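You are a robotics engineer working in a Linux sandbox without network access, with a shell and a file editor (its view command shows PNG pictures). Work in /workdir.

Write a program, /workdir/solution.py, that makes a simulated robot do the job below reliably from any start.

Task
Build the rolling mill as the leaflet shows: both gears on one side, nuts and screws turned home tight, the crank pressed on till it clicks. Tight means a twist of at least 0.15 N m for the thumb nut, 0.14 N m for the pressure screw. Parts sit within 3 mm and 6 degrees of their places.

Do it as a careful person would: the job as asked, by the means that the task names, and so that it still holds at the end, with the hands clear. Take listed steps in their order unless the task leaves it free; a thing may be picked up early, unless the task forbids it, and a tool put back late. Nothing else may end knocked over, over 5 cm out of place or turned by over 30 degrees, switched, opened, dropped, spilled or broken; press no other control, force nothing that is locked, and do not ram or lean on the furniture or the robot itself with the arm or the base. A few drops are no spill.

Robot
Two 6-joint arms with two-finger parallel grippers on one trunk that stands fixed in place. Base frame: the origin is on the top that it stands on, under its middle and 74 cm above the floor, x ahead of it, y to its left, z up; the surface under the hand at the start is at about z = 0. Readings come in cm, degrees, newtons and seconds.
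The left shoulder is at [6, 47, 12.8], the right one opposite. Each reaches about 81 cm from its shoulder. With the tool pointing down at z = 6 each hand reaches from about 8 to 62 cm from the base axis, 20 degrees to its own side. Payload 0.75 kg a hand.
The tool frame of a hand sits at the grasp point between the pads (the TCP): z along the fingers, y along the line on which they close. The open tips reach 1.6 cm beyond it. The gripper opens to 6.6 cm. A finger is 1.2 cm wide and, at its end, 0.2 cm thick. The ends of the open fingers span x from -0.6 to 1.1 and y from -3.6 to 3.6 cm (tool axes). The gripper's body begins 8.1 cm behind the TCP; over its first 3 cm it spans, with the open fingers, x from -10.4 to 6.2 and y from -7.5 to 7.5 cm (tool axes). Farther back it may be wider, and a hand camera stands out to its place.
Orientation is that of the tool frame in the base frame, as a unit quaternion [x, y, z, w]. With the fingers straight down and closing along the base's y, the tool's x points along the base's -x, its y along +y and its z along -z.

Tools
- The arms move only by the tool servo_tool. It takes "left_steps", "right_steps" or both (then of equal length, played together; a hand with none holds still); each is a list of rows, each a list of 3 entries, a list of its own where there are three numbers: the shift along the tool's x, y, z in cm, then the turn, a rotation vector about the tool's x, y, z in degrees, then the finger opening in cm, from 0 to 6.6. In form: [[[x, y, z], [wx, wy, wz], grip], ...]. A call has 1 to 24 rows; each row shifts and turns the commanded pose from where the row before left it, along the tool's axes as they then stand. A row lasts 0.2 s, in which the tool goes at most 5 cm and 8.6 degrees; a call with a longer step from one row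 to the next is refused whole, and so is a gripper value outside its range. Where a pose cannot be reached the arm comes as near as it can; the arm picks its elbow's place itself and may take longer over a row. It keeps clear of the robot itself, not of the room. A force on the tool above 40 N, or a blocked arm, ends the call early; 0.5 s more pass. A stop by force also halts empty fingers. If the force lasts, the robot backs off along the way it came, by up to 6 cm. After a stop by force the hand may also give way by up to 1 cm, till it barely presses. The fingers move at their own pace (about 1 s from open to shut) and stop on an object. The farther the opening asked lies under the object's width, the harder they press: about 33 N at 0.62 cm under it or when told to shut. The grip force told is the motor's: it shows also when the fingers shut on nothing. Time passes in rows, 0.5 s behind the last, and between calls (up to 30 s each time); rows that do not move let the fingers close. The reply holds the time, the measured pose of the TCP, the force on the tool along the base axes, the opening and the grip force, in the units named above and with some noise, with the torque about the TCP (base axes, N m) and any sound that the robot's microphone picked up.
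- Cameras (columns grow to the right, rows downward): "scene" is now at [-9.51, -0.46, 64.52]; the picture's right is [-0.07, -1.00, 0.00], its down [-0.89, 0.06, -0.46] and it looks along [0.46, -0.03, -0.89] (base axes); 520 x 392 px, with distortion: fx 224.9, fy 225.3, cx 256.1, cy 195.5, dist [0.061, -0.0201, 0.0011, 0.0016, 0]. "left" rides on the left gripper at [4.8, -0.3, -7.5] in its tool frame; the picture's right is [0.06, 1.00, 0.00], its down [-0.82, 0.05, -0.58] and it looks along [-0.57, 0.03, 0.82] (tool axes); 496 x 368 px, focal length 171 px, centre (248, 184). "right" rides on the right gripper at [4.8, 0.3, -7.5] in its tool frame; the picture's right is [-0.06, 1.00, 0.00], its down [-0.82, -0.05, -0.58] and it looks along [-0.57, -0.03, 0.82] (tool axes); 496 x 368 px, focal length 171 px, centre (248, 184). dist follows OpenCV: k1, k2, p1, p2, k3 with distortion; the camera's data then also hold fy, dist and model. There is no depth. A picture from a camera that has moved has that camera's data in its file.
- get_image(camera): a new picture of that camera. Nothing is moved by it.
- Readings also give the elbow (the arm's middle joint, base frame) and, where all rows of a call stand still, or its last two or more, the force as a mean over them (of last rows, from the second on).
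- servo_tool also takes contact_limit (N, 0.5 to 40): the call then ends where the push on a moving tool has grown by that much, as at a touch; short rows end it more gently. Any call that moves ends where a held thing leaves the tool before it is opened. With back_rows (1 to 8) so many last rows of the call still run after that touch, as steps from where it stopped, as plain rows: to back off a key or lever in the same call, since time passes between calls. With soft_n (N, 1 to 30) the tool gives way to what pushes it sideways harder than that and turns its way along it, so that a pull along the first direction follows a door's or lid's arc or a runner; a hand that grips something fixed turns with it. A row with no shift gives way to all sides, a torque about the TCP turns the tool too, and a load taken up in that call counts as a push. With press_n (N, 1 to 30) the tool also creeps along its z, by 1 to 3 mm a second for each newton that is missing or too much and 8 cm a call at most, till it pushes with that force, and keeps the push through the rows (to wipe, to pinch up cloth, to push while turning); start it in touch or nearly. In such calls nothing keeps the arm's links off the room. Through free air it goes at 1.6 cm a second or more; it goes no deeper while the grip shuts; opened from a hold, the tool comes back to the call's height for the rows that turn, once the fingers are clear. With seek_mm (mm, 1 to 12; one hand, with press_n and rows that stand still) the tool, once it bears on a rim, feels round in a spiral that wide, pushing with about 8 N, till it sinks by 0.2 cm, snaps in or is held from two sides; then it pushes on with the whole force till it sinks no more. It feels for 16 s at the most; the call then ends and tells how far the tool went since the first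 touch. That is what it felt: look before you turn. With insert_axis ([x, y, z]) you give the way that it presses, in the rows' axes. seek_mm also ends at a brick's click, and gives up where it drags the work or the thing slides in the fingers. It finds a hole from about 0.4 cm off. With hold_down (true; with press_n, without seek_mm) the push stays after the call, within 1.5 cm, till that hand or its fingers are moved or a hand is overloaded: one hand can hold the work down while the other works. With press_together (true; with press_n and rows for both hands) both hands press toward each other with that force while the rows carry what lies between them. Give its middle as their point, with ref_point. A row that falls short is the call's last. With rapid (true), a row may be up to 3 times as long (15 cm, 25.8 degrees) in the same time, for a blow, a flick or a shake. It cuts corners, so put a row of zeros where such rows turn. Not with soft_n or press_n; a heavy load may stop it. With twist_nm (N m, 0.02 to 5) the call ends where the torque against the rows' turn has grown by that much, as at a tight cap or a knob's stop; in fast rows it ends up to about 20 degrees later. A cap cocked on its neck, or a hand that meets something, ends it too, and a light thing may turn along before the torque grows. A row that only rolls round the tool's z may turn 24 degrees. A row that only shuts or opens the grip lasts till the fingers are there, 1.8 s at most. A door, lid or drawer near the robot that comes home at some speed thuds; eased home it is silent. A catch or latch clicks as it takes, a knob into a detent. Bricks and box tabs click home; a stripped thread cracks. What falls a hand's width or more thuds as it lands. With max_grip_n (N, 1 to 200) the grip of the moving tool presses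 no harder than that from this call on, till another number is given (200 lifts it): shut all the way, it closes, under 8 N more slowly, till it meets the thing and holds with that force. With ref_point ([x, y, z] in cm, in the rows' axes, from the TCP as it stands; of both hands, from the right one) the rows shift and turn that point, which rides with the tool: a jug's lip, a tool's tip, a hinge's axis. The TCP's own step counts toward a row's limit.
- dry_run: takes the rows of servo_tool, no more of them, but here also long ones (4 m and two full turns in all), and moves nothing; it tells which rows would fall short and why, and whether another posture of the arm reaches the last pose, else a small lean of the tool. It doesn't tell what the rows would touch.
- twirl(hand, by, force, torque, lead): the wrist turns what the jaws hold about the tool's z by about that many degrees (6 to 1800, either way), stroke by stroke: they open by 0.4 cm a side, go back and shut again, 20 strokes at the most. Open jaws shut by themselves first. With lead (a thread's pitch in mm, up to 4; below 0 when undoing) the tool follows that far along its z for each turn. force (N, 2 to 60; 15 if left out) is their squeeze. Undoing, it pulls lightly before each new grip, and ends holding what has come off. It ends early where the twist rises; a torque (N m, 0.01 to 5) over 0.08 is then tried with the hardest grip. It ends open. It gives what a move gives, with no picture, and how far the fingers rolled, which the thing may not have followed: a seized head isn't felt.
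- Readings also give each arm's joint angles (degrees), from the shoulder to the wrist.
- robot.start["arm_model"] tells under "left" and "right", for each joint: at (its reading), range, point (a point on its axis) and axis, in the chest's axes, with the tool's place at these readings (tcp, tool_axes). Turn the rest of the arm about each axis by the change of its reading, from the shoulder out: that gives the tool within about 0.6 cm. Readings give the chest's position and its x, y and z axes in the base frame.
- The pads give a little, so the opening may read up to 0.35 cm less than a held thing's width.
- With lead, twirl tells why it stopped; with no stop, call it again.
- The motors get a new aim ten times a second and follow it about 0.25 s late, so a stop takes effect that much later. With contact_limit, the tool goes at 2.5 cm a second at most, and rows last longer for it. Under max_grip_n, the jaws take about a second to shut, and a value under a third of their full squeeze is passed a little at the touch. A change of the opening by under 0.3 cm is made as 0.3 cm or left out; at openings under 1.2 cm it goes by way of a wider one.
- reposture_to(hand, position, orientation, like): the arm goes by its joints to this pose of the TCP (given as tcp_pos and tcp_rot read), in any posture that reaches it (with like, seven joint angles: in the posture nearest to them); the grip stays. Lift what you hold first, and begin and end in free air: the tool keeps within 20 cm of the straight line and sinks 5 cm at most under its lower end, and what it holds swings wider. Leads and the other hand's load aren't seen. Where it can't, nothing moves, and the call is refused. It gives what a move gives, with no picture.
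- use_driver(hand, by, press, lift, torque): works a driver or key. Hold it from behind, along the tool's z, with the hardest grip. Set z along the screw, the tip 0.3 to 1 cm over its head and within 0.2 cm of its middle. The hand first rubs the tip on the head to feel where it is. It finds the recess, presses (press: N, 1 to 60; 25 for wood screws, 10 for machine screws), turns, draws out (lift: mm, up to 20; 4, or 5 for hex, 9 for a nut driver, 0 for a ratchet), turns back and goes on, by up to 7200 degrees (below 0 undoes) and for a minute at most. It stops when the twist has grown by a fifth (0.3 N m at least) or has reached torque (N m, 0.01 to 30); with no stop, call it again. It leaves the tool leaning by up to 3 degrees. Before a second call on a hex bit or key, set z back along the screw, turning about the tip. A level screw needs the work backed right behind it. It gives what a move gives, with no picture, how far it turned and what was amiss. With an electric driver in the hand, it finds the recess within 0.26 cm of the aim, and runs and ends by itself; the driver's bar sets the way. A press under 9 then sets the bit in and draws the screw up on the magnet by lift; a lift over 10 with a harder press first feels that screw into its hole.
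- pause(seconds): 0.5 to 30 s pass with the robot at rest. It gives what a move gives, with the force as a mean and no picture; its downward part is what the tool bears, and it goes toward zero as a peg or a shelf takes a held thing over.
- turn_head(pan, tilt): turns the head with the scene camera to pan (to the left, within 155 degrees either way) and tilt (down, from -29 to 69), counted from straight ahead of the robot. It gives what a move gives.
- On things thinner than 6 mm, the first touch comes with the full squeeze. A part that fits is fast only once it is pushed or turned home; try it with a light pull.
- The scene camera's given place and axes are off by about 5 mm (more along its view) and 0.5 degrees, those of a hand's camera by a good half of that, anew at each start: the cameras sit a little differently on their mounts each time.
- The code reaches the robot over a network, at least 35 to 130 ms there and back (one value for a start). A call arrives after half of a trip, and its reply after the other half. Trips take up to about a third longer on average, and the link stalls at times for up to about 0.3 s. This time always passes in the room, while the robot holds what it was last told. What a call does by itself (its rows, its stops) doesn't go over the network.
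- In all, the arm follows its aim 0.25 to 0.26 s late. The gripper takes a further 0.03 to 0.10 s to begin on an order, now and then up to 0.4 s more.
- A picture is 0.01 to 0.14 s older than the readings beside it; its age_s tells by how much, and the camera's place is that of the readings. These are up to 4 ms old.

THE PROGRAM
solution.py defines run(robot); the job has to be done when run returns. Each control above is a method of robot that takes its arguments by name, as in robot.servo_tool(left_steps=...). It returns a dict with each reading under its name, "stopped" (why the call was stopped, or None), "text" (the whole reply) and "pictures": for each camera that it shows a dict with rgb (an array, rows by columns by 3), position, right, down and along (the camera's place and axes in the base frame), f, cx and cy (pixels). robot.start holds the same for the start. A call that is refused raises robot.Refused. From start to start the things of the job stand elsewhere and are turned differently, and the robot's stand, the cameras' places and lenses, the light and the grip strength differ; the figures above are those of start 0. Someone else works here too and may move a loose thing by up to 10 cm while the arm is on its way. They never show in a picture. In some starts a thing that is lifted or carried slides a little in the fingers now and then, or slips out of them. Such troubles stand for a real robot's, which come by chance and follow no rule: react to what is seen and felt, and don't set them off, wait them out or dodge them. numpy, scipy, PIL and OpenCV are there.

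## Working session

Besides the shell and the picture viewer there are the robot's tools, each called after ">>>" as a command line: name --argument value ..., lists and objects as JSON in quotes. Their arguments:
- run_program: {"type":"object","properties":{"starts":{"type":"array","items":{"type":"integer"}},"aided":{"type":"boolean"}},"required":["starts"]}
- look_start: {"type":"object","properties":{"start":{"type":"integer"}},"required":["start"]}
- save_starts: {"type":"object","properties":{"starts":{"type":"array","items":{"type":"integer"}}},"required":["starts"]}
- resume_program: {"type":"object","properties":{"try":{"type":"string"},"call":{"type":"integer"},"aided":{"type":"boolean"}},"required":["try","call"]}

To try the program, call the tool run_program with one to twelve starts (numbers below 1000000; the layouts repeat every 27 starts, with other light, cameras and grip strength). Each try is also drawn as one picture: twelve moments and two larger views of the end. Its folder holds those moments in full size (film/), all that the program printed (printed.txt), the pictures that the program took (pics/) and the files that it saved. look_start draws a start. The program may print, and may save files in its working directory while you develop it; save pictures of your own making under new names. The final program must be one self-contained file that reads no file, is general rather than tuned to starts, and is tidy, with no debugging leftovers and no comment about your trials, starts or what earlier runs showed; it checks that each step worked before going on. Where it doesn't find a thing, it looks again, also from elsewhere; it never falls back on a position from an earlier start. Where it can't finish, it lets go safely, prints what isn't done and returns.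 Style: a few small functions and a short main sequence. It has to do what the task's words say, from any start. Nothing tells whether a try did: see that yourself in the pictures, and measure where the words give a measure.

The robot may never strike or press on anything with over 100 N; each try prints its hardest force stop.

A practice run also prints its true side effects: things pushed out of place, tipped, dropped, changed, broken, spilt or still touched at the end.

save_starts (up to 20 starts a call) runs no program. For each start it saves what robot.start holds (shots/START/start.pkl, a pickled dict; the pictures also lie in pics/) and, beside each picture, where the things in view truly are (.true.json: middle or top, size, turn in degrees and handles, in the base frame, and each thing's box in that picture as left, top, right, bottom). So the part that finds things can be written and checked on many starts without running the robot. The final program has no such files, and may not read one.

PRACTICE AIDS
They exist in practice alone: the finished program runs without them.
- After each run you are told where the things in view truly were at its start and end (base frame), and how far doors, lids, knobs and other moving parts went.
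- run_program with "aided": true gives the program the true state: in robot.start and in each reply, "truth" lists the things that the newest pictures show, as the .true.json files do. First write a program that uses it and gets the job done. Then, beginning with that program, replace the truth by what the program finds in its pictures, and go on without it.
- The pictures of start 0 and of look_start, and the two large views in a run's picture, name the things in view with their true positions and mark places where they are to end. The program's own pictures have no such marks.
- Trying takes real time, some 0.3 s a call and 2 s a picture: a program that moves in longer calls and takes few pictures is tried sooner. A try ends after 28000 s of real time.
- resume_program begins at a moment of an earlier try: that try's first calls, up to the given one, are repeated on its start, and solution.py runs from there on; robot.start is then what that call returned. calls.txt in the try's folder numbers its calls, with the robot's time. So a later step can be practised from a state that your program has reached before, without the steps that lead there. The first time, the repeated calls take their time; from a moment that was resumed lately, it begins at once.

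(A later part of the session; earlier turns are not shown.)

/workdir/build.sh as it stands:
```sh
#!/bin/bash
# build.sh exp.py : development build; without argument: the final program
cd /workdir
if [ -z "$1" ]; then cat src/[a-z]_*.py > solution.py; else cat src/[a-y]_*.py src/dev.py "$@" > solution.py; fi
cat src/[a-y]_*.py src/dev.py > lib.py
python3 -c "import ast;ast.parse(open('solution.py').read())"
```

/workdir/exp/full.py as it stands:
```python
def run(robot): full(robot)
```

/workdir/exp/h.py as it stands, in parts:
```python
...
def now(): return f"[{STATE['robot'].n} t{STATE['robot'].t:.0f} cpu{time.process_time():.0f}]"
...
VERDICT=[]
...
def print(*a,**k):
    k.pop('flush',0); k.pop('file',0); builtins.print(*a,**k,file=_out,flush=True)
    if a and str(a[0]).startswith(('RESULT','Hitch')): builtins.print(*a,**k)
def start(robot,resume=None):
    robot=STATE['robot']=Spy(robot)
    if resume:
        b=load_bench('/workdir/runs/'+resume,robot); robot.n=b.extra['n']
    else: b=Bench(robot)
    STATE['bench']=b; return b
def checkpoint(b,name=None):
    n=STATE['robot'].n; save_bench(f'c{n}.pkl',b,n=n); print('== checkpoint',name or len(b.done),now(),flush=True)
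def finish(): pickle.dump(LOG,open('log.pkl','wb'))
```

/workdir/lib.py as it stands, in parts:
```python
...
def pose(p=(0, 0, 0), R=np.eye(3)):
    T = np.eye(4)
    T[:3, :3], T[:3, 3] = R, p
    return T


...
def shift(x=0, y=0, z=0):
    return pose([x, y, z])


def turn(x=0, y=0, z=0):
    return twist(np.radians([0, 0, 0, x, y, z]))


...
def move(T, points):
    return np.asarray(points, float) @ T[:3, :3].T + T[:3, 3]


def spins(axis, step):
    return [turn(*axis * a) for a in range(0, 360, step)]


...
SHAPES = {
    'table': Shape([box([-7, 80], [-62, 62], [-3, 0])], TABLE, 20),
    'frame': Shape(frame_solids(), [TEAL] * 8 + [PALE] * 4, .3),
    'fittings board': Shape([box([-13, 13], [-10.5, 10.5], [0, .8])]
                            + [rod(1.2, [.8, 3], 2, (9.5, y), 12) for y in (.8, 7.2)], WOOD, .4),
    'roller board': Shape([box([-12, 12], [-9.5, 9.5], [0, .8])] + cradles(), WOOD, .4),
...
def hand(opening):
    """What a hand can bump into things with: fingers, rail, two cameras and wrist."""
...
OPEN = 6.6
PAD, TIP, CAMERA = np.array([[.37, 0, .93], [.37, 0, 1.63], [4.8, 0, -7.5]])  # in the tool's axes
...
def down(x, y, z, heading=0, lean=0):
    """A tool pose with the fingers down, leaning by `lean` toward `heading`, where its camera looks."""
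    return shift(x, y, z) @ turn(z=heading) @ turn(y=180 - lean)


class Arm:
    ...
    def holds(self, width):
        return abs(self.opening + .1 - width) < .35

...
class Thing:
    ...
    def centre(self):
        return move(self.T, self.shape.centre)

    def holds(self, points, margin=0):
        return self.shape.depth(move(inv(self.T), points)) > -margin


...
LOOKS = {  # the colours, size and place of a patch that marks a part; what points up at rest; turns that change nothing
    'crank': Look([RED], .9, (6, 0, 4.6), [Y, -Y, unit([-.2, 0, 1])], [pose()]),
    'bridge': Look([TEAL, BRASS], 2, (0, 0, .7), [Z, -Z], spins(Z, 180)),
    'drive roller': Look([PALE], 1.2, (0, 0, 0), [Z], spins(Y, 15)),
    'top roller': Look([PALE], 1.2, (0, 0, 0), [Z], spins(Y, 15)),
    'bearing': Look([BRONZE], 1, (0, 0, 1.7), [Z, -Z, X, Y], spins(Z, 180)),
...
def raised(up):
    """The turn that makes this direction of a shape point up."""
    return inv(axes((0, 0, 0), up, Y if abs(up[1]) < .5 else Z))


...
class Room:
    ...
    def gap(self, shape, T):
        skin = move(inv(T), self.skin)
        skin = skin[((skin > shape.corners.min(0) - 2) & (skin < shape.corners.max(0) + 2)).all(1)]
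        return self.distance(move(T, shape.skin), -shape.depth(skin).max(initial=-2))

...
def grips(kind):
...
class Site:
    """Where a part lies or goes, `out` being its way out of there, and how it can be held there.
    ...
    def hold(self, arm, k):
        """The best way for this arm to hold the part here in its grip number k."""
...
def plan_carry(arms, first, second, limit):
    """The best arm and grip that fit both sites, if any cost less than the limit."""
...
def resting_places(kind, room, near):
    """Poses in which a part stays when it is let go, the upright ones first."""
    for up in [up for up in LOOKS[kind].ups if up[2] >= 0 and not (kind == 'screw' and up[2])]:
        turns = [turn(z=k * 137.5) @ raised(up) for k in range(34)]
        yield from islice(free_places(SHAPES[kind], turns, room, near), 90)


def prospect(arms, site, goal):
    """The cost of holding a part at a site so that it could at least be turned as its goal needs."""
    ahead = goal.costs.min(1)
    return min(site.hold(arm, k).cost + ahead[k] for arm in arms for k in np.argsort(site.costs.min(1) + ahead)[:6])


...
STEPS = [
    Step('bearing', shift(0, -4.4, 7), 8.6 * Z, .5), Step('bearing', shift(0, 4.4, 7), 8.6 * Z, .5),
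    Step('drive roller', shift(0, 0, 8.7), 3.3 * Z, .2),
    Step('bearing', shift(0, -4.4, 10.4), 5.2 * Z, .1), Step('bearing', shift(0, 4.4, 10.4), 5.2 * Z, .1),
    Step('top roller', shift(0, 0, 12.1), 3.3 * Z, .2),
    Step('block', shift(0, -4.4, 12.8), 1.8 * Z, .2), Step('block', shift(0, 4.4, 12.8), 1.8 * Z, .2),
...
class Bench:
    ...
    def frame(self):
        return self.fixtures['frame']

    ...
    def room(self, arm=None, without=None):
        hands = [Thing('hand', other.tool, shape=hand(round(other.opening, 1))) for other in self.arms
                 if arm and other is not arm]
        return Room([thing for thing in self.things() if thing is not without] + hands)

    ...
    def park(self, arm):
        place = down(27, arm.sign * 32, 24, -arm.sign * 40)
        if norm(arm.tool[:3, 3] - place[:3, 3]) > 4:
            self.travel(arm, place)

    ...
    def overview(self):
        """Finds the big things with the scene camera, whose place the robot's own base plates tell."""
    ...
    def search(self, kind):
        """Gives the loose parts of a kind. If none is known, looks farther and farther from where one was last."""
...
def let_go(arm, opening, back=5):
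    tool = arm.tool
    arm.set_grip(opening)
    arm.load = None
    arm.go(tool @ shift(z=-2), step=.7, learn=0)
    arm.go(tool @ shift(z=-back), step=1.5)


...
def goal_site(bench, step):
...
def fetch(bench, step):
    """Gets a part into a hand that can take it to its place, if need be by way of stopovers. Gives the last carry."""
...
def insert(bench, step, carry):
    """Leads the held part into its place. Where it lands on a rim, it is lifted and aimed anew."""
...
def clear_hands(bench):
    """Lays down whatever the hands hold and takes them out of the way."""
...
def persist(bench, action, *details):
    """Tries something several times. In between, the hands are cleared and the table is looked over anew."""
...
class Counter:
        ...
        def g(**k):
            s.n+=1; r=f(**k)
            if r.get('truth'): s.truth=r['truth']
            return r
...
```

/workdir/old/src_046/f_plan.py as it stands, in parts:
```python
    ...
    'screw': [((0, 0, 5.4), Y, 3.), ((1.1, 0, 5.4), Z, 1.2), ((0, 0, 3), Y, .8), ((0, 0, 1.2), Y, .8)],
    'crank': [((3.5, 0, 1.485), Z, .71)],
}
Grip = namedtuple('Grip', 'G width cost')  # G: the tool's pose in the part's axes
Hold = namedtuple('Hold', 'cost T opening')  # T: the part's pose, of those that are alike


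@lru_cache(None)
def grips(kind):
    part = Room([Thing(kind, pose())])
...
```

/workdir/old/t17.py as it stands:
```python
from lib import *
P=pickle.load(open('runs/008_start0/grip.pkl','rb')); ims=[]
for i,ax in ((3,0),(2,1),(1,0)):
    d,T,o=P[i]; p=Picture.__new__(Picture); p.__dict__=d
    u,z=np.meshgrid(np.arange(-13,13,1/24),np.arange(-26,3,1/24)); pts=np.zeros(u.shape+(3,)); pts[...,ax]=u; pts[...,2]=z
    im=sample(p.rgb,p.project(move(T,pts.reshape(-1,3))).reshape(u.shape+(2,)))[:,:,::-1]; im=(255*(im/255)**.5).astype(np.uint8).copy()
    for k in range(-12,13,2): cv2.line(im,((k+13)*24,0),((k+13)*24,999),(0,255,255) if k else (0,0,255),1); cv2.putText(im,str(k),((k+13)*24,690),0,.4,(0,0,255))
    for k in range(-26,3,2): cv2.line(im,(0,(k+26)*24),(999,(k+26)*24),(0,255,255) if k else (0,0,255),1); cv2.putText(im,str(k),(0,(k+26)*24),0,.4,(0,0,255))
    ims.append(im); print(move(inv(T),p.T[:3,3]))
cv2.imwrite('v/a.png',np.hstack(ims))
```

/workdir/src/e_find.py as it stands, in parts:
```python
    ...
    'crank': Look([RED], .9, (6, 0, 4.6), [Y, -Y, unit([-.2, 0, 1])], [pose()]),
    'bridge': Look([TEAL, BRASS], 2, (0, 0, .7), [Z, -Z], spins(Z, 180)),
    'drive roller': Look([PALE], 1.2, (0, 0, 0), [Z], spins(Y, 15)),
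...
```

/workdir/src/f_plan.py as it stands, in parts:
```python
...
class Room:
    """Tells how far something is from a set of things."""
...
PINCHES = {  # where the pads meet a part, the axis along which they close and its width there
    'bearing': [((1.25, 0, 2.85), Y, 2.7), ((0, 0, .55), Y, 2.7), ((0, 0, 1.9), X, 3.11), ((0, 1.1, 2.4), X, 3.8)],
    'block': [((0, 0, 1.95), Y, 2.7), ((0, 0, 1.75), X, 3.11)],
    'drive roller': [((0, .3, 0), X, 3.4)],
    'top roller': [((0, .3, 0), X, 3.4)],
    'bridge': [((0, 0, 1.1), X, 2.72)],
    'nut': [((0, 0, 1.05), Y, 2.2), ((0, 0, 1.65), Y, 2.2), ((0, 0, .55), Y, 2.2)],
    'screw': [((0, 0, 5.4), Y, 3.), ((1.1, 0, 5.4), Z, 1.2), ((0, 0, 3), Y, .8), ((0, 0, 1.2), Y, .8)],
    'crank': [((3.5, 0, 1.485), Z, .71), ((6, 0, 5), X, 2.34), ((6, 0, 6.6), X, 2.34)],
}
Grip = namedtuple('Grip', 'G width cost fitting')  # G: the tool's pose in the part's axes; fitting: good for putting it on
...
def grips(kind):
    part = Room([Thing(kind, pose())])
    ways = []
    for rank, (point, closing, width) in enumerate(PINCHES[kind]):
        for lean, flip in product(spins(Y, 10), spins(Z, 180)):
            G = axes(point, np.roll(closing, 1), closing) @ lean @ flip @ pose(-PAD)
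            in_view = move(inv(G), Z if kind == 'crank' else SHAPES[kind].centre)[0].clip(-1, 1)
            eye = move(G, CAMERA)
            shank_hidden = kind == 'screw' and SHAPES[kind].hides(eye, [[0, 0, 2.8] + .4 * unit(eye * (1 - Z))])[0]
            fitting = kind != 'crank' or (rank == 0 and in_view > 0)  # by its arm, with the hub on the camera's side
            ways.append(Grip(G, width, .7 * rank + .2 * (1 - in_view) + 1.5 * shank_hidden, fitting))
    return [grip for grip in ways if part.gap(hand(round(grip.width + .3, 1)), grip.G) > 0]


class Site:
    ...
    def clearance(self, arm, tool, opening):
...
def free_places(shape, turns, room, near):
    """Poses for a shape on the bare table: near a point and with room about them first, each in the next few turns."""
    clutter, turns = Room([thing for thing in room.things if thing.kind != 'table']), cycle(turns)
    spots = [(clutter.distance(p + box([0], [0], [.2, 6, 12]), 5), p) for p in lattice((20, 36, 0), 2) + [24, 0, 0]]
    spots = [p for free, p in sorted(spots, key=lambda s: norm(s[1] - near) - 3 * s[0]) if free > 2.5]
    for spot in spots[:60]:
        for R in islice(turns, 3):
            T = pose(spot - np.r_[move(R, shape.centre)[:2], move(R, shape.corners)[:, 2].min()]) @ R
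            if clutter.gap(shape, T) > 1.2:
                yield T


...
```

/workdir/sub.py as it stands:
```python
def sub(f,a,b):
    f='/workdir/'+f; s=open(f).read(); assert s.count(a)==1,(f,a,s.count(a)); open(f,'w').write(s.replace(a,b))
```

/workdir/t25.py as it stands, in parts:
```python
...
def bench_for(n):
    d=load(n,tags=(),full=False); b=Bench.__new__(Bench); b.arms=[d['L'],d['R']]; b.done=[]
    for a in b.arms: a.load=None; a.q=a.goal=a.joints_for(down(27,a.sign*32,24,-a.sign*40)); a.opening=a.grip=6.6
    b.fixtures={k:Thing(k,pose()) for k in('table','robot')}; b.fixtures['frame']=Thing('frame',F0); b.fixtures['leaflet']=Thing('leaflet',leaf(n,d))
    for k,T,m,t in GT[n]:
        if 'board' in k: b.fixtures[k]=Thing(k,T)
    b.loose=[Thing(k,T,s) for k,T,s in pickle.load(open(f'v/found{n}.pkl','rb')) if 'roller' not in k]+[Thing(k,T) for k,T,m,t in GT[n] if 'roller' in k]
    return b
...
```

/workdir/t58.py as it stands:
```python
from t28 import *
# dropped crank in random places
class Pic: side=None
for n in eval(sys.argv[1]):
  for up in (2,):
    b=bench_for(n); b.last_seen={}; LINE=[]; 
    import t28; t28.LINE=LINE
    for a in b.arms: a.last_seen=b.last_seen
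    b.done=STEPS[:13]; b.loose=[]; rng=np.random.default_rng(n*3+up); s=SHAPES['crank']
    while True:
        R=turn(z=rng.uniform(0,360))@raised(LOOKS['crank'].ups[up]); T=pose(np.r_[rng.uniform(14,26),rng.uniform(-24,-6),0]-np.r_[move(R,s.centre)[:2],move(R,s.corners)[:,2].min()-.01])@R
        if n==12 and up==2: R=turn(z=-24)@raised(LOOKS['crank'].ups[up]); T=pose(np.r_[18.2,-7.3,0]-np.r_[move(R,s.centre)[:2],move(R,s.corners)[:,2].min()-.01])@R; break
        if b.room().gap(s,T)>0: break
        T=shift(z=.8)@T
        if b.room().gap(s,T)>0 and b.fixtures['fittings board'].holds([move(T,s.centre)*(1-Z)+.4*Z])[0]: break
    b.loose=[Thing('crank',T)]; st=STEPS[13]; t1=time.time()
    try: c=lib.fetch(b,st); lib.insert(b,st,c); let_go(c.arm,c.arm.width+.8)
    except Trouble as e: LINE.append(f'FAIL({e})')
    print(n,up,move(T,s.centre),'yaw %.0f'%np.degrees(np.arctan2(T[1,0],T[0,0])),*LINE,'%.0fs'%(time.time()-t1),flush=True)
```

```bash
cd /workdir && export OMP_NUM_THREADS=1 OPENBLAS_NUM_THREADS=1; cat > t59.py <<'E'
from t25 import *
b=bench_for(12); b.done=STEPS[:13]; b.loose=[]; s=SHAPES['crank']; print(len(grips('crank')))
lying=[Site('crank',raised(u),3*Z,b.room()).costs.min(1) for u in (Y,-Y)]; ahead=np.minimum(*lying)
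for at in ((32,-26),(30,-6),(18,-20),(30,-16)):
  o=[]
  for yaw in range(0,360,20):
    R=turn(z=yaw)@raised(LOOKS['crank'].ups[2]); T=pose(np.r_[at,.8*(at[0]<20)]-np.r_[move(R,s.centre)[:2],move(R,s.corners)[:,2].min()-.01])@R
    site=Site('crank',T,3*Z,b.room(),spares=(1.4,.7),least=-.15); K=np.flatnonzero(site.costs.min(1)+ahead<99)
    o.append('%d:%.0f'%(yaw,min(site.hold(a,k).cost+ahead[k] for a in b.arms for k in K)))
  print(at,*o)
print([(k,move(g.G,PAD)[2].round(1),g.G[:3,2].round(1),g.G[2,0].round(1)) for k,g in enumerate(grips('crank')) if k in K])
E
python3 t59.py
```

```text
144
(32, -26) 0:5 20:5 40:5 60:5 80:5 100:5 120:5 140:6 160:6 180:5 200:5 220:5 240:5 260:5 280:6 300:6 320:5 340:5
(30, -6) 0:12 20:5 40:6 60:inf 80:inf 100:6 120:5 140:5 160:8 180:6 200:5 220:5 240:6 260:6 280:5 300:6 320:6 340:7
(18, -20) 0:5 20:5 40:5 60:5 80:5 100:5 120:5 140:5 160:6 180:6 200:6 220:5 240:6 260:5 280:6 300:6 320:6 340:6
(30, -16) 0:12 20:6 40:5 60:7 80:8 100:5 120:5 140:6 160:6 180:7 200:5 220:5 240:5 260:5 280:6 300:6 320:6 340:5
[(54, np.float64(5.0), array([ 0. , -0.9, -0.5]), np.float64(-0.9)), (55, np.float64(5.0), array([ 0. , -0.9, -0.5]), np.float64(0.9)), (56, np.float64(5.0), array([ 0. , -0.8, -0.6]), np.float64(-0.8)), (57, np.float64(5.0), array([ 0. , -0.8, -0.6]), np.float64(0.8)), (58, np.float64(5.0), array([ 0. , -0.6, -0.8]), np.float64(-0.6)), (59, np.float64(5.0), array([ 0. , -0.6, -0.8]), np.float64(0.6)), (60, np.float64(5.0), array([ 0. , -0.5, -0.9]), np.float64(-0.5)), (61, np.float64(5.0), array([ 0. , -0.5, -0.9]), np.float64(0.5)), (72, np.float64(5.0), array([ 0. ,  0.5, -0.9]), np.float64(0.5)), (73, np.float64(5.0), array([ 0. ,  0.5, -0.9]), np.float64(-0.5)), (74, np.float64(5.0), array([ 0. ,  0.6, -0.8]), np.float64(0.6)), (75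, np.float64(5.0), array([ 0. ,  0.6, -0.8]), np.float64(-0.6)), (76, np.float64(5.0), array([ 0. ,  0.8, -0.6]), np.float64(0.8)), (77, np.float64(5.0), array([ 0. ,  0.8, -0.6]), np.float64(-0.8)), (78, np.float64(5.0), array([ 0. ,  0.9, -0.5]), np.float64(0.9)), (79, np.float64(5.0), array([ 0. ,  0.9, -0.5]), np.float64(-0.9)), (114, np.float64(6.6), array([ 0. , -0.9, -0.5]), np.float64(-0.9)), (115, np.float64(6.6), array([ 0. , -0.9, -0.5]), np.float64(0.9)), (116, np.float64(6.6), array([ 0. , -0.8, -0.6]), np.float64(-0.8)), (117, np.float64(6.6), array([ 0. , -0.8, -0.6]), np.float64(0.8)), (118, np.float64(6.6), array([ 0. , -0.6, -0.8]), np.float64(-0.6)), (119, np.float64(6.6), array([ 0. , -0.6, -0.8]), np.float64(0.6)), (120, np.float64(6.6), array([ 0. , -0.5, -0.9]), np.float64(-0.5)), (121, np.float64(6.6), array([ 0. , -0.5, -0.9]), np.float64(0.5)), (132, np.float64(6.6), array([ 0. ,  0.5, -0.9]), np.float64(0.5)), (133, np.float64(6.6), array([ 0. ,  0.5, -0.9]), np.float64(-0.5)), (134, np.float64(6.6), array([ 0. ,  0.6, -0.8]), np.float64(0.6)), (135, np.float64(6.6), array([ 0. ,  0.6, -0.8]), np.float64(-0.6)), (136, np.float64(6.6), array([ 0. ,  0.8, -0.6]), np.float64(0.8)), (137, np.float64(6.6), array([ 0. ,  0.8, -0.6]), np.float64(-0.8)), (138, np.float64(6.6), array([ 0. ,  0.9, -0.5]), np.float64(0.9)), (139, np.float64(6.6), array([ 0. ,  0.9, -0.5]), np.float64(-0.9))]
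```

```bash
cd /workdir && export OMP_NUM_THREADS=1 OPENBLAS_NUM_THREADS=1; cat > t59.py <<'E'
from t25 import *
b=bench_for(12); b.done=STEPS[:13]; b.loose=[]; s=SHAPES['crank']; goal=goal_site(b,STEPS[13]); print(b.fixtures['leaflet'].T[:3,3],goal.costs.min())
for yaw in (-24,66):
    at=(32,-26)
    R=turn(z=yaw)@raised(LOOKS['crank'].ups[2]); T=pose(np.r_[at,0]-np.r_[move(R,s.centre)[:2],move(R,s.corners)[:,2].min()-.01])@R
    source=Site('crank',T,3*Z,b.room(),spares=(1.4,.7),least=-.15); o=[]
    for P in resting_places('crank',source.room,goal.T[:3,3]):
        site=Site('crank',P,3*Z,source.room); there=plan_carry(b.arms,source,site,58)
        if abs(P[2,2])<.5: o.append('%.0f,%.0f,%.0f:'%(*move(P,s.centre)[:2],np.degrees(np.arctan2(P[1,0],P[0,0])))+('%.0f/%.0f'%(there.cost,prospect(b.arms,site,goal)) if there.arm else '-'))
    print(yaw,*o)
E
python3 t59.py
```

```text
[45.  0.  0.] 5.999039130647421e-32
-24 30,0,-88:- 30,-4,102:- 30,-8,147:- 30,6,102:- 30,8,115:- 28,-4,-55:- 28,-6,-88:- 30,10,95:- 28,4,-55:- 30,12,-172:- 4,8,-15:- 30,-2,-98:- 30,2,60:- 30,-6,80:- 30,6,60:- 30,8,72:- 28,-6,8:- 30,10,-85:- 28,2,52:- 28,-10,92:- 32,-6,-130:-
66 30,0,-88:- 30,-4,102:- 30,-8,147:- 30,6,102:- 30,8,115:- 28,-4,-55:- 28,-6,-88:- 30,10,95:- 28,4,-55:- 30,12,-172:- 4,8,-15:- 30,-2,-98:- 30,2,60:- 30,-6,80:- 30,6,60:- 30,8,72:- 28,-6,8:- 30,10,-85:- 28,2,52:- 28,-10,92:- 32,-6,-130:-
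```

```bash
cd /workdir && cat > ed.py <<'E'
from sub import sub
sub('src/f_plan.py',"for spot in spots[:60]:","for spot in spots:")
E
python3 ed.py; ./build.sh exp/h.py exp/full.py; export OMP_NUM_THREADS=1 OPENBLAS_NUM_THREADS=1
(timeout 560 python3 t58.py "[12,7,13,15,17,1,3]" > v/o1.txt 2>&1 & timeout 560 python3 t58.py "[2,4,8,22,20,21,14,18]" > v/o2.txt 2>&1; wait; cat v/o1.txt v/o2.txt)
```

```text
12 2 [18.2  -7.3   3.21] yaw -24 R41>50:10.4 R20>30:2.4 7s
7 2 [21.84 -8.64  3.21] yaw 41 R51>40:8.7 R20>30:2.3 7s
13 2 [22.79 -8.5   3.21] yaw -136 R61>30:8.8 R20>30:2.4 6s
15 2 [ 23.86 -13.     4.01] yaw -161 R51>40:8.2 R20>30:2.3 6s
17 2 [ 22.63 -18.04   4.01] yaw 4 R41>50:9.0 R20>30:2.3 7s
1 2 [ 14.65 -17.1    4.01] yaw 103 R61>30:8.4 R10>30:2.4 6s
3 2 [15.78 -7.29  3.21] yaw 10 R51>40:8.5 R10>30:2.8 9s
2 2 [ 18.47 -22.07   4.01] yaw 158 R32>60:29.8 L10>10:2.8 R20>30:2.5 16s
4 2 [ 16.74 -12.3    3.21] yaw -177 R32>60:28.2 L0>0:3.4 R10>30:2.9 24s
8 2 [ 16.81 -22.78   4.01] yaw 177 OUTr0 @34,-16 R32>60:9.8 R20>30:2.3 21s
22 2 [ 20.31 -12.98   4.01] yaw 47 R51>40:8.2 R20>30:2.4 7s
20 2 [24.49 -9.12  3.21] yaw -175 R41>50:10.3 R20>30:2.4 6s
21 2 [ 14.52 -21.4    4.01] yaw 100 R51>40:8.3 R20>30:2.6 7s
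14 2 [ 17.1  -16.7    4.01] yaw 44 R51>40:8.2 R20>30:2.5 6s
18 2 [ 20.53 -19.76   4.01] yaw -99 R41>50:8.9 R20>30:2.5 5s
```

```bash
cd /workdir && cat > exp/e24.py <<'E'
def run(robot):
    b=start(robot,'046_start12/c1216.pkl'); clear_hands(b); b.overview(); checkpoint(b)
    try:
        persist(b,fit_crank)
        for a in b.arms: b.park(a)
    except SystemExit: pass
    finish(); print('RESULT',now(),*VERDICT)
E
./build.sh exp/h.py exp/e24.py; cat > t60.py <<'E'
from t28 import *
import t28
# a dropped part in a random place near the frame
for n in eval(sys.argv[1]):
    rng=np.random.default_rng(n); b=bench_for(n%27); b.last_seen={}; LINE=t28.LINE=[]
    for a in b.arms: a.last_seen=b.last_seen
    k=rng.integers(14); st=STEPS[k]; b.done=STEPS[:k]; L=[]
    for s_ in STEPS[k+1:]:
        if s_.kind!=st.kind: L.append(next(t for t in b.loose if t.kind==s_.kind and t not in L))
    b.loose=L; s=SHAPES[st.kind]; ups=LOOKS[st.kind].ups; up=ups[rng.integers(len(ups))]; room=b.room(); sg=1 if st.kind in('bridge','drive roller','top roller') else -1
    if st.kind=='screw' and up[2]>0: up=X
    while True:
        R=turn(z=rng.uniform(0,360))@raised(up); xy=np.array([rng.uniform(7,30),2+sg*rng.uniform(-8,20)])
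        z=1.4 if b.frame.holds([[*xy,.5]])[0] else .8 if any(t.holds([[*xy,.4]])[0] for t in b.fixtures.values()) else 0
        T=pose(np.r_[xy,z]-np.r_[move(R,s.centre)[:2],move(R,s.corners)[:,2].min()-.01])@R
        if room.gap(s,T)>0: break
    b.loose.append(Thing(st.kind,T)); t1=time.time()
    try: c=lib.fetch(b,st); lib.insert(b,st,c); let_go(c.arm,c.arm.width+.8)
    except Trouble as e: LINE.append(f'FAIL({e})')
    print(n,k,st.kind,up.round(1),move(T,s.centre).round(1),'z',z,*LINE,'%.0fs'%(time.time()-t1),flush=True)
E
export OMP_NUM_THREADS=1 OPENBLAS_NUM_THREADS=1; nohup python3 t60.py "range(100,220)" > v/o60.txt 2>&1 &
```

```text
(no output)
```

>>> resume_program --try "046_start12" --call 1216 --aided true

```text
start 12: the program ran to its end; ended at 2513 s after 150 calls; force stops 1, the hardest at 40 N; side effects: none; picture: runs/047_start12/film.png
truly, at the start (base frame, cm): bronze bearing middle [3.6, -17.1, 2.5], turned -117.0 degrees; bronze bearing middle [2.9, -23.1, 2.5], turned 147.0 degrees; bronze bearing middle [4.1, -31.7, 2.5], turned -81.0 degrees; bronze bearing middle [14.8, -11.4, 2.3], turned 39.0 degrees; pressure block middle [11.8, -23.0, 1.9], turned -90.0 degrees; pressure block middle [9.9, -28.0, 1.9], turned -2.0 degrees; drive roller middle [6.1, 23.5, 2.9], turned -63.0 degrees; top roller middle [12.4, 25.3, 2.9], turned -65.0 degrees; mill bridge middle [19.4, 32.3, 1.7], turned 93.0 degrees; thumb nut middle [3.3, -11.6, 1.0], turned 61.0 degrees; pressure screw middle [33.2, -27.4, 1.5], turned -87.0 degrees; thumb nut middle [17.9, -21.0, 1.5], turned 90.0 degrees; pressure screw middle [25.9, -20.9, 2.3], turned -64.0 degrees; mill crank middle [21.5, -29.2, 2.0], turned 0.0 degrees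; fittings board middle [14.5, -23.0, 1.5], turned -90.0 degrees; roller board middle [14.5, 24.8, 1.6], turned -83.0 degrees
truly, at the end (base frame, cm): bronze bearing middle [17.5, -2.4, 12.2], turned 89.0 degrees; bronze bearing middle [17.5, -2.4, 8.7], turned 89.0 degrees; pressure block middle [17.5, -2.4, 14.0], turned -90.0 degrees; drive roller middle [17.5, 1.8, 8.6], turned -1.0 degrees; top roller middle [17.5, 2.7, 12.0], turned -105.0 degrees; mill bridge middle [17.5, 1.9, 16.5], turned 90.0 degrees; thumb nut middle [14.9, 6.4, 17.7], turned -65.0 degrees; pressure screw middle [17.6, 6.3, 18.1], turned 64.0 degrees; thumb nut middle [20.1, -2.4, 17.7], turned 88.0 degrees; pressure screw middle [17.5, -2.5, 18.1], turned 135.0 degrees; mill crank middle [16.9, -7.8, 5.6], turned 179.0 degrees; fittings board middle [14.5, -23.0, 1.5], turned -90.0 degrees; roller board middle [14.5, 24.8, 1.6], turned -83.0 degrees; mill frame middle [17.5, 2.0, 8.9], turned -90.0 degrees; rolling mill leaflet middle [45.1, -0.1, 13.3], turned -94.0 degrees
RESULT [1366 t2513 cpu20] (h) cr
```

```bash
cd /workdir && cat runs/047_start12/log.txt | cut -c1-230; cat v/o60.txt
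```

```text
== checkpoint trouble [1216 t0 cpu1]
overview [1219 t2290 cpu3] frame [17.51  1.9  -0.18] 0.74 fittings board [ 14.39 -22.91  -0.25] 0.68 roller board [14.4  24.61  7.07] 0.59 leaflet [45.32 -0.09 -3.92] 0.40
== checkpoint 13 [1219 t2290 cpu3]
survey [1250 t2339 cpu8] cra[18.2 -7.4  3. ]0.39
  examined [1261 t2358 cpu10] right crank [18.2  -7.4   2.91] up [-0.2   0.    0.98] 0.47 3
  pick [1261 t2358 cpu14] right crank lean 32>60 cost 11.1 to [ 41.16 -24.51   1.18]
   closed [1270 t2379 cpu14] 2.3 lean 32 off [0.03 0.13 0.08]
   load [1273 t2382 cpu14] moved [-0.   -0.07  0.05 -0.57  0.22  0.55] est [17.74 -7.58  7.05] tilt 11.5 TRUE [17.9, -7.4, 7.1] 11 -23.0
   picked [1273 t2382 cpu14] 2.3 vs plan [-0.   -0.21 -0.03 -0.67  0.22  0.55]
   load [1281 t2399 cpu15] moved [ 0.02 -0.06  0.02 -0.3   0.    0.38] est [ 37.98 -27.81   4.3 ] tilt 90.3 TRUE [38.0, -27.9, 4.2] 90 179.0
   let go [1283 t2401 cpu15] [  23.69  -26.43    1.33   -2.68 -126.51  125.4 ] [-7.9, -2.6, 11.6]
  examined [1297 t2422 cpu17] right crank [ 38.1  -28.12   1.13] up [ 0. -1. -0.] 0.63 3
  pick [1297 t2422 cpu18] right crank lean 10>30 cost 2.6 to [17.49 -4.4   8.65]
   closed [1305 t2435 cpu18] 0.73 lean 10 off [ 0.02  0.07 -0.07]
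   load [1308 t2438 cpu18] moved [-0.12 -0.09  0.05 -0.08  0.08  0.23] est [ 37.95 -28.06   4.98] tilt 89.8 TRUE [38.1, -28.0, 5.1] 90 179.0
   picked [1308 t2438 cpu18] 0.73 vs plan [-0.1  -0.17  0.05 -0.08  0.08  0.39]
   load [1313 t2446 cpu19] moved [-0.   -0.06  0.    0.03 -0.01  0.16] est [ 14.52 -10.39   7.52] tilt 89.6 TRUE [14.5, -10.3, 7.5] 90 180.0
   sight [1313 t2446 cpu20] top [-0.03 -0.04  0.05  0.11 -0.15 -0.12]
   aimed [1318 t2456 cpu20] [0.01 0.05 0.03]
     push [1319 t2456 cpu20] [ 0.   -1.35 -0.  ] [ 0.18 -1.35  0.04] [0.5, -7.0, -2.2]
     push [1320 t2457 cpu20] [-0.  -0.7 -0. ] [ 0.17 -0.72  0.04] [-0.1, -6.6, -1.5]
     push [1321 t2458 cpu20] [ 0. -0. -0.] [ 0.2  -0.33 -0.05] [0.2, -12.5, 0.2]
     press [1325 t2466 cpu20] left [-0.15  8.11  8.71] [-2.1, 2.6, -1.1] 0.0
     press [1326 t2467 cpu20] left [-0.1   8.06  8.63] [-1.7, 4.0, -0.3] 0.0
     press [1327 t2468 cpu20] left [-0.03  7.93  8.62] [-1.2, 5.4, -0.8] 0.0
     press [1328 t2469 cpu20] left [0.07 7.92 8.49] [-1.9, 7.9, -1.1] 0.0
     press [1329 t2470 cpu20] left [0.22 7.9  8.51] [-2.0, 9.9, -0.9] 0.0
     press [1330 t2470 cpu20] left [0.26 7.9  8.46] [-1.4, 11.5, -0.2] 0.0
     press [1331 t2471 cpu20] left [0.21 7.93 8.43] [-1.7, 12.1, -2.1] 0.0
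     press [1332 t2472 cpu20] left [0.26 7.93 8.39] [-1.7, 14.3, -1.4] 0.0
     press [1333 t2473 cpu20] left [0.15 7.91 8.37] [-1.6, 15.3, -1.2] 0.0
     press [1334 t2473 cpu20] left [0.18 7.88 8.44] [-1.9, 18.6, -1.2] 0.0
     press [1335 t2474 cpu20] left [0.16 7.84 8.48] [-2.0, 18.4, -1.5] 0.0
     press [1336 t2475 cpu20] left [0.16 7.76 8.49] [-2.0, 20.9, -1.3] 0.0
     press [1337 t2476 cpu20] left [0.11 7.71 8.48] [-2.4, 21.1, -0.5] 0.0
     press [1338 t2476 cpu20] right [   0.17   -6.61    8.6    22.22  115.93 -118.13] [-2.2, -14.2, 2.8] 0.73
     press [1339 t2477 cpu20] right [   0.16   -6.63    8.6    22.21  115.94 -118.13] [-0.7, -18.4, 2.7] 0.73
     press [1340 t2478 cpu20] right [   0.17   -6.64    8.58   22.65  115.63 -118.48] [-0.2, -20.1, 1.0] 0.73
     press [1341 t2479 cpu20] right [   0.16   -6.63    8.57   22.81  115.71 -118.75] [0.3, -21.9, 1.8] 0.73
     press [1342 t2479 cpu20] right [   0.17   -6.62    8.57   23.02  115.65 -119.12] [-0.5, -22.8, 1.2] 0.73
     press [1343 t2480 cpu20] right [   0.14   -6.64    8.56   23.47  115.57 -119.46] [0.4, -24.7, 2.5] 0.73
     press [1344 t2481 cpu20] right [   0.07   -6.62    8.44   19.56  115.1  -121.65] [-2.3, -24.5, -1.1] 0.76
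     press [1345 t2482 cpu20] right [  -0.01   -6.56    8.3    15.22  114.67 -123.3 ] [-1.5, -27.7, -4.6] 0.76
     press [1346 t2482 cpu20] right [  -0.24   -6.52    8.19   11.74  115.34 -125.4 ] [-2.0, -31.8, -5.5] 0.78
     press [1347 t2483 cpu20] right [  -0.18   -6.51    8.24   15.36  116.19 -124.71] [-1.7, -30.0, -4.7] 0.78
     press [1348 t2484 cpu20] right [  -0.12   -6.5     8.36   19.44  116.   -123.69] [-3.2, -33.5, -3.0] 0.78
     press [1349 t2485 cpu20] right [  -0.09   -6.48    8.36   21.73  114.96 -122.85] [-2.6, -33.8, -2.9] 0.78
     press [1350 t2486 cpu20] right [  -0.16   -6.45    8.23   18.75  114.96 -124.46] [-3.7, -33.8, -7.9] 0.78
     press [1351 t2486 cpu20] right [  -0.23   -6.41    8.09   14.05  114.54 -126.44] [-5.3, -37.3, -7.5] 0.81
   ! [1352 t2487 cpu20] servo_tool stopped in row 1 (right hand): the force on the tool passed its limit at 40 N (the readings are from after the stop); the commanded pose is now the measured one heard: snap | stops so far: 1, the
     press [1352 t2487 cpu20] right [  -0.23   -6.3     8.2    12.06  113.73 -126.93] [-0.3, -0.8, -2.6] 0.84
     press [1353 t2488 cpu20] right [  -0.29   -6.06    8.14   10.5   116.95 -124.26] [-2.7, -11.0, -5.3] 0.81
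     press [1354 t2489 cpu20] left [0.45 8.46 8.34] [2.8, -4.3, 0.2] 0.0
     press [1355 t2490 cpu20] right [  -0.26   -6.06    8.24    9.68  119.68 -121.03] [-0.4, 8.1, -6.0] 0.78
     press [1356 t2492 cpu20] left [0.85 9.48 7.99] [1.7, -4.7, 0.1] 0.0
     press [1357 t2493 cpu20] left [ 0.84 12.07  8.11] [1.6, -4.4, -0.8] 0.0
   let go [1357 t2493 cpu20] [  -0.24   -6.13    8.2     9.58  119.67 -121.25] [-0.4, 8.1, -6.0]
     press [1359 t2495 cpu20] right [-4.27 -7.17  8.72] [0.6, 0.4, -4.1] 1.48
   TRUE [16.9, -7.8, 5.6] off 0.17 frame ([17.5, 2.0, 8.9], -90.0, 0)
== checkpoint 14 [1362 t2499 cpu20]
RESULT [1366 t2513 cpu20] (h) cr
100 10 nut [1. 0. 0.] [22.8  4.7  2.5] z 1.4 R50>50:24.6 L30>60:7.7 L0>0:0.8 66s
101 4 bearing [0. 1. 0.] [ 28.2 -14.3   2.2] z 0.8 R50>40:9.9 L10>10:0.5 5s
102 6 block [0. 0. 1.] [29.8  3.2  1.1] z 0 R10>10:0.9 2s
103 7 block [-0. -0. -1.] [ 11.2 -14.1   1.9] z 0.8 OUTr10 @34,-26 OUTr0 @34,-26 OUTr0 @28,-8 OUTr0 @28,-8 OUTr0 @28,-8 OUTr0 @28,-8 FAIL(no hand can bring the block to its place) 53s
104 9 nut [1. 0. 0.] [12.   6.5  2.5] z 1.4 OUTl40 @30,20 L30>60:13.5 FAIL(the left arm has no clear way) 57s
105 3 bearing [1. 0. 0.] [ 11.7 -14.7   2.7] z 0.8 R40>50:4.1 R0>0:0.3 4s
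106 7 block [0.7 0.  0.8] [10.2  0.9  2.7] z 1.4 FAIL(no hand can get at the block) 8s
107 1 bearing [1. 0. 0.] [ 18.6 -10.6   1.9] z 0 R30>60:4.9 L10>10:0.8 10s
108 0 bearing [0. 1. 0.] [17.1 -7.3  1.4] z 0 R20>20:37.3 R50>40:8.2 R0>0:0.4 9s
109 7 block [1. 0. 0.] [24.3  0.7  3.3] z 1.4 R40>40:12.4 L40>50:5.1 L10>10:0.8 11s
110 8 bridge [-0. -0. -1.] [20.  15.9  1.7] z 0.8 OUTl0 @30,10 OUTl0 @30,18 OUTl0 @30,16 OUTl0 @30,8 OUTl0 @30,22 OUTl0 @30,16 FAIL(no hand can bring the bridge to its place) 51s
111 6 block [0. 0. 1.] [18.6 -8.4  1.1] z 0 R20>20:4.2 4s
112 2 drive roller [0. 0. 1.] [14.2 14.2  1.8] z 0 L15>0:2.2 5s
113 4 bearing [0. 0. 1.] [10.3 -7.1  1.7] z 0 L0>0:0.8 3s
114 2 drive roller [0. 0. 1.] [27.5 -2.9  1.8] z 0 R20>20:3.0 R15>0:1.2 18s
115 8 bridge [-0. -0. -1.] [13.3 18.6  1.7] z 0.8 OUTl0 @28,34 OUTl0 @28,34 OUTl0 @30,34 OUTl0 @28,34 OUTl0 @30,34 OUTl0 @28,34 FAIL(no hand can bring the bridge to its place) 46s
116 3 bearing [0. 0. 1.] [ 11.1 -16.7   2.5] z 0.8 R0>0:0.3 1s
117 1 bearing [0. 1. 0.] [14.  -9.5  1.4] z 0 R20>20:37.6 R50>40:8.9 L10>10:0.7 10s
118 5 top roller [0. 0. 1.] [19.3 12.8  1.8] z 0 L18>10:3.2 9s
119 5 top roller [0. 0. 1.] [27.6 20.4  1.8] z 0 L0>0:0.3 1s
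120 4 bearing [0. 1. 0.] [12.8 -8.3  1.4] z 0 R20>20:40.7 L50>40:8.3 L0>0:0.3 12s
121 3 bearing [1. 0. 0.] [26.  -6.3  1.9] z 0 R30>60:5.6 R0>0:0.3 6s
122 12 screw [1. 0. 0.] [ 18.6 -11.6   1.5] z 0 R25>10:9.1 R40>50:6.8 71s
123 0 bearing [1. 0. 0.] [12.1  4.8  3.3] z 1.4 FAIL(no hand can get at the bearing) 7s
124 12 screw [1. 0. 0.] [ 29.3 -10.9   1.5] z 0 R10>10:6.0 L40>50:5.6 48s
125 6 block [0.7 0.  0.8] [23.9  3.8  2.7] z 1.4 L21>20:1.8 2s
126 4 bearing [0. 0. 1.] [  8.5 -17.4   2.5] z 0.8 R10>10:0.7 L0>0:0.3 6s
127 7 block [0. 0. 1.] [ 13.9 -15.5   1.9] z 0.8 L20>20:2.5 3s
128 9 nut [-0. -0. -1.] [ 20.5 -15.8   1.5] z 0.8 R50>40:20.5 L40>50:7.2 R10>10:1.3 50s
129 7 block [-0. -0. -1.] [28.1  2.   1.1] z 0 OUTl10 @30,12 OUTl0 @30,14 OUTl0 @30,16 OUTl0 @30,12 OUTl0 @30,22 OUTl0 @30,20 FAIL(no hand can bring the block to its place) 52s
130 10 nut [-0. -0. -1.] [17.5  9.7  0.7] z 0 FAIL(no hand can get at the nut) 23s
131 6 block [0. 1. 0.] [ 23.1 -10.2   1.4] z 0 OUTr0 @32,-22 OUTr0 @32,-22 OUTr0 @30,-6 OUTr0 @32,-18 OUTr0 @32,-18 OUTr0 @30,-6 FAIL(no hand can bring the block to its place) 51s
132 11 screw [1. 0. 0.] [29.3  1.9  1.5] z 0 R0>0:6.7 R40>50:5.6 53s
133 7 block [0.7 0.  0.8] [15.3 -6.1  1.3] z 0 OUTr30 @32,-22 R11>30:2.6 L0>0:0.6 12s
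```

```bash
cd /workdir && cat > t61.py <<'E'
import re,glob
for f in sorted(glob.glob('runs/0[3-9]*_start*/log.txt')):
    L=open(f).read().split('\n')
    for i,l in enumerate(L):
        if l.startswith('Hitch') and 'slipped' in l:
            kind=l.split()[2]; ex=[x for x in L[:i] if x.startswith('  examined')]; cl=[x for x in L[:i] if x.startswith('   closed')]
            if not ex or not cl: continue
            t0=int(re.search(r' t(\d+)',cl[-1])[1]); t1=int(re.search(r' t(\d+)',L[i-1])[1]); nxt=[x[x.index(']')+2:][:75] for x in L[i:] if x.startswith('  examined') and kind in x][:2]
            print(f[5:16],ex[-1][ex[-1].index(']')+2:][:40],'dt',t1-t0,'->',nxt)
E
python3 t61.py; tail -n +35 v/o60.txt | grep -c . ; tail -n +35 v/o60.txt | grep FAIL
```

```text
038_start10 right crank [ 33.92 -11.12   1.34] up [- dt 6 -> ['right crank [23.77 -7.99  1.93] up [-0.22  0.97 -0.01] 0.66 3', 'right crank [ 33.93 -10.92   1.34] up [-0.  1. -0.] 0.65 3']
038_start8/ right bearing [  4.43 -28.77   2.54] up  dt 3 -> ['right bearing [  4.47 -27.92   2.55] up [0. 0. 1.] 0.62 3', 'right bearing [  4.83 -26.54   2.57] up [0. 0. 1.] 0.59 3']
038_start8/ right bearing [  4.47 -27.92   2.55] up  dt 3 -> ['right bearing [  4.83 -26.54   2.57] up [0. 0. 1.] 0.59 3', 'left bearing [29.84  2.37  1.66] up [ 0. -0.  1.] 0.53 3']
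039_start10 right crank [29.   -8.46  1.28] up [ 0.  dt 5 -> ['right crank [37.8  -4.51  1.33] up [-0. -1. -0.] 0.62 3', 'right crank [30.71 -6.67  1.27] up [-0. -1.  0.] 0.66 3']
046_start12 left bearing [30.01  4.24  1.7 ] up [0.  dt 5 -> ['left bearing [33.58  7.32  1.24] up [-0.  1.  0.] 0.62 3', 'left bearing [4.21 9.8  1.55] up [0. 0. 1.] 0.57 3']
046_start12 right crank [ 21.4  -29.45   2.01] up [  dt 6 -> []
046_start16 left bearing [29.9   2.04  1.72] up [0.  dt 6 -> ['right bearing [  6.28 -25.44   2.51] up [-0. -0.  1.] 0.57 3', 'left bearing [29.81  2.11  1.71] up [0. 0. 1.] 0.5 3']
046_start19 right bearing [ 10.81 -13.41   2.51] up  dt 3 -> ['right bearing [  2.03 -17.59   2.6 ] up [-0.  0.  1.] 0.61 3', 'right bearing [  5.06 -24.07   2.55] up [-0.  0.  1.] 0.6 3']
046_start19 right crank [ 21.75 -29.53   2.  ] up [  dt 6 -> ['right crank [ 19.95 -21.1    3.08] up [ 0.37  0.93 -0.01] 0.7 3']
046_start21 right nut [29.95 -8.07  0.83] up [-0. -0 dt 5 -> ['right nut [ 19.01 -16.94   1.57] up [ 0. -0.  1.] 0.76 3', 'right nut [27.41 -4.71  0.84] up [ 0.  0. -1.] 0.68 3']
046_start23 right bearing [ 19.02 -21.79   2.52] up  dt 3 -> ['right bearing [  3.97 -24.2    2.52] up [ 0. -0.  1.] 0.57 3', 'right bearing [ 18.16 -14.18   2.51] up [ 0. -0.  1.] 0.59 3']
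0
```

```bash
cd /workdir && ps aux | grep t60 | head -2; sleep 60; tail -n +35 v/o60.txt; cat > ed.py <<'E'
from sub import sub
sub('src/f_plan.py',"""    'block': [((0, 0, 1.95), Y, 2.7), ((0, 0, 1.75), X, 3.11)],""","""    'block': [((0, 0, 1.95), Y, 2.7), ((0, 0, 1.75), X, 3.11), ((0, 0, 1.1), Y, 2.7), ((0, 1.1, 1.6), X, 3.8)],""")
sub('src/f_plan.py',"""    'bridge': [((0, 0, 1.1), X, 2.72)],""","""    'bridge': [((0, 0, 1.1), X, 2.72), ((2.7, 4.4, .7), Y, 2.2)],""")
sub('src/e_find.py',"""(0, 0, .7), [Z, -Z], spins(Z, 180)),""","""(0, 0, .7), [Z, -Z, X], spins(Z, 180)),""")
E
python3 ed.py; grep -n "fitting" src/*.py
```

```text
agent    11847  0.0  0.0   4320  2648 ?        S    03:32   0:00 grep t60
134 10 nut [1. 0. 0.] [ 25.3 -11.    1.1] z 0 R18>10:16.1 L50>40:6.1 L0>0:0.9 115s
135 6 block [1. 0. 0.] [27.  -6.5  1.9] z 0 R30>60:4.7 R0>0:0.7 4s
136 13 crank [0. 1. 0.] [ 18.6 -16.5   2. ] z 0.8 R20>30:2.3 3s
137 6 block [0.7 0.  0.8] [16.8 -7.5  1.3] z 0 R21>20:1.7 2s
src/b_models.py:36:    'fittings board': Shape([box([-13, 13], [-10.5, 10.5], [0, .8])]
src/e_find.py:122:    'fittings board': ((14, -23), (8, 8), range(-180, 180, 10)),
src/f_plan.py:44:Grip = namedtuple('Grip', 'G width cost fitting')  # G: the tool's pose in the part's axes; fitting: good for putting it on
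src/f_plan.py:58:            fitting = kind != 'crank' or (rank == 0 and in_view > 0)  # by its arm, with the hub on the camera's side
src/f_plan.py:59:            ways.append(Grip(G, width, .7 * rank + .2 * (1 - in_view) + 1.5 * shank_hidden, fitting))
src/g_bench.py:131:        last = self.last_seen.get(kind, self.fixtures['fittings board'].centre)
src/h_skills.py:127:    site.costs[[not grip.fitting for grip in grips(step.kind)]] = np.inf
```

```bash
cd /workdir && pkill -f t60.py; cat > ed.py <<'E'
from sub import sub
sub('src/f_plan.py',"""    'bearing': [((1.25, 0, 2.85), Y, 2.7), ((0, 0, .55), Y, 2.7), ((0, 0, 1.9), X, 3.11), ((0, 1.1, 2.4), X, 3.8)],
    'block': [((0, 0, 1.95), Y, 2.7), ((0, 0, 1.75), X, 3.11), ((0, 0, 1.1), Y, 2.7), ((0, 1.1, 1.6), X, 3.8)],""",
"""    'bearing': [((1.25, 0, 2.85), Y, 2.7), ((0, 0, .55), Y, 2.7), ((0, 0, 1.9), X, 3.11)],
    'block': [((0, 0, 1.95), Y, 2.7), ((0, 0, 1.75), X, 3.11)],""")
sub('src/f_plan.py',"""    'bridge': [((0, 0, 1.1), X, 2.72), ((2.7, 4.4, .7), Y, 2.2)],""","""    'bridge': [((0, 0, 1.1), X, 2.72)],""")
sub('src/f_plan.py',"""    'crank': [((3.5, 0, 1.485), Z, .71), ((6, 0, 5), X, 2.34), ((6, 0, 6.6), X, 2.34)],
}""","""    'crank': [((3.5, 0, 1.485), Z, .71)],
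}
TURNING_PINCHES = {  # these serve only to turn a part over
    'bearing': [((0, 1.1, 2.4), X, 3.8)],
    'block': [((0, 0, 1.1), Y, 2.7), ((0, 1.1, 1.6), X, 3.8)],
    'bridge': [((2.7, 4.4, .9), Y, 2.2), ((2.7, 4.4, .5), Y, 2.2)],
    'crank': [((6, 0, 5), X, 2.34)],
}""")
sub('src/f_plan.py',"enumerate(PINCHES[kind]):","enumerate(PINCHES[kind] + TURNING_PINCHES.get(kind, [])):")
sub('src/f_plan.py',"""            fitting = kind != 'crank' or (rank == 0 and in_view > 0)  # by its arm, with the hub on the camera's side
""","""            fitting = rank < len(PINCHES[kind]) and (kind != 'crank' or in_view > 0)  # the crank's hub has to show
""")
E
python3 ed.py; ./build.sh exp/h.py exp/full.py; cat > t62.py <<'E'
from t25 import *
kind=sys.argv[1]; k=int(sys.argv[2]); b=bench_for(1); b.done=STEPS[:k]; b.loose=[]; s=SHAPES[kind]; room=b.room(); rng=np.random.default_rng(0)
site=Site(kind,pose(),3*Z,room,least=-.15)
def can(part,tries):
    corners=move(part.T,s.corners); middle=np.r_[part.centre[:2],corners[:,2].min()+1.2]; own=Room([part])
    for arm,heading,ln,roll in tries:
        R=down(0,0,0,heading,ln)@turn(x=roll); across=(corners-middle)@R[:3,1]
        tool=pose(middle)@R@shift(y=(across.min()+across.max())/2)@pose(-PAD); opening=min(np.ptp(across)+.8,OPEN)
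        if site.clearance(arm,tool,opening)>-.15 and own.gap(hand(round(opening,1)),tool)>-.15: return True
for x in np.arange(29,5,-2):
    o=''
    for y in np.arange(14,-11,-2):
        R=turn(z=rng.uniform(0,360)); z=1.4 if b.frame.holds([[x,y,.5]])[0] else 0; T=shift(x,y,z+.01)@R
        if room.gap(s,T)<-.05: o+=' #'; continue
        p=Thing(kind,T); A=[(a,h,l,0) for l in (0,20,-20,40,-40,10,-10,30,-30) for h in range(0,360,10) for a in b.arms]
        B=[(a,h,l,0) for l in (45,50,-45,55,60,-50) for h in range(0,360,10) for a in b.arms]
        C=[(a,h,l,r) for r in (20,-20,35,-35) for l in (0,20,-20,40,-40,50) for h in range(0,360,15) for a in b.arms]
        o+=' .' if can(p,A) else ' b' if can(p,B) else ' c' if can(p,C) else ' X'
    print('%2d'%x,o,flush=True)
E
export OMP_NUM_THREADS=1 OPENBLAS_NUM_THREADS=1; (timeout 570 python3 t62.py nut 10 > v/o1.txt 2>&1 & timeout 570 python3 t62.py bearing 4 > v/o2.txt 2>&1; wait; cat v/o1.txt v/o2.txt)
```

```text
29  . . . . . . . . . . . . .
27  . . . . . . . . . . . . .
25  # # # # # # # # # # . . .
23  # # # . . . . . . . . . .
21  # # # # # # # # # # . . .
19  # # b # # # # # # # . . .
17  # # b # # # # # # # . . .
15  # # b # # # # # # # . . .
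13  # # . . # X X X # . . . .
11  # # . . . . . c . . . . .
 9  # # . # # # # # # # . . .
 7  # # . . . . c X . . . . .
29  . . . . . . . . . . . . .
27  # . . # # . # # # . . . .
25  # # # # # # # # # # # . .
23  # # # . # . . . # . # . .
21  # # # # # # # # # # # . .
19  # # # # # # # # # # # . .
17  # # # # # # # # # # # . .
15  # # # # # # # # # # # . .
13  # # # # # # # # # # # . .
11  # # # . . . . . . . # . .
 9  # # # # # # # # # # # . .
 7  # # . . . . X X # X . . .
```

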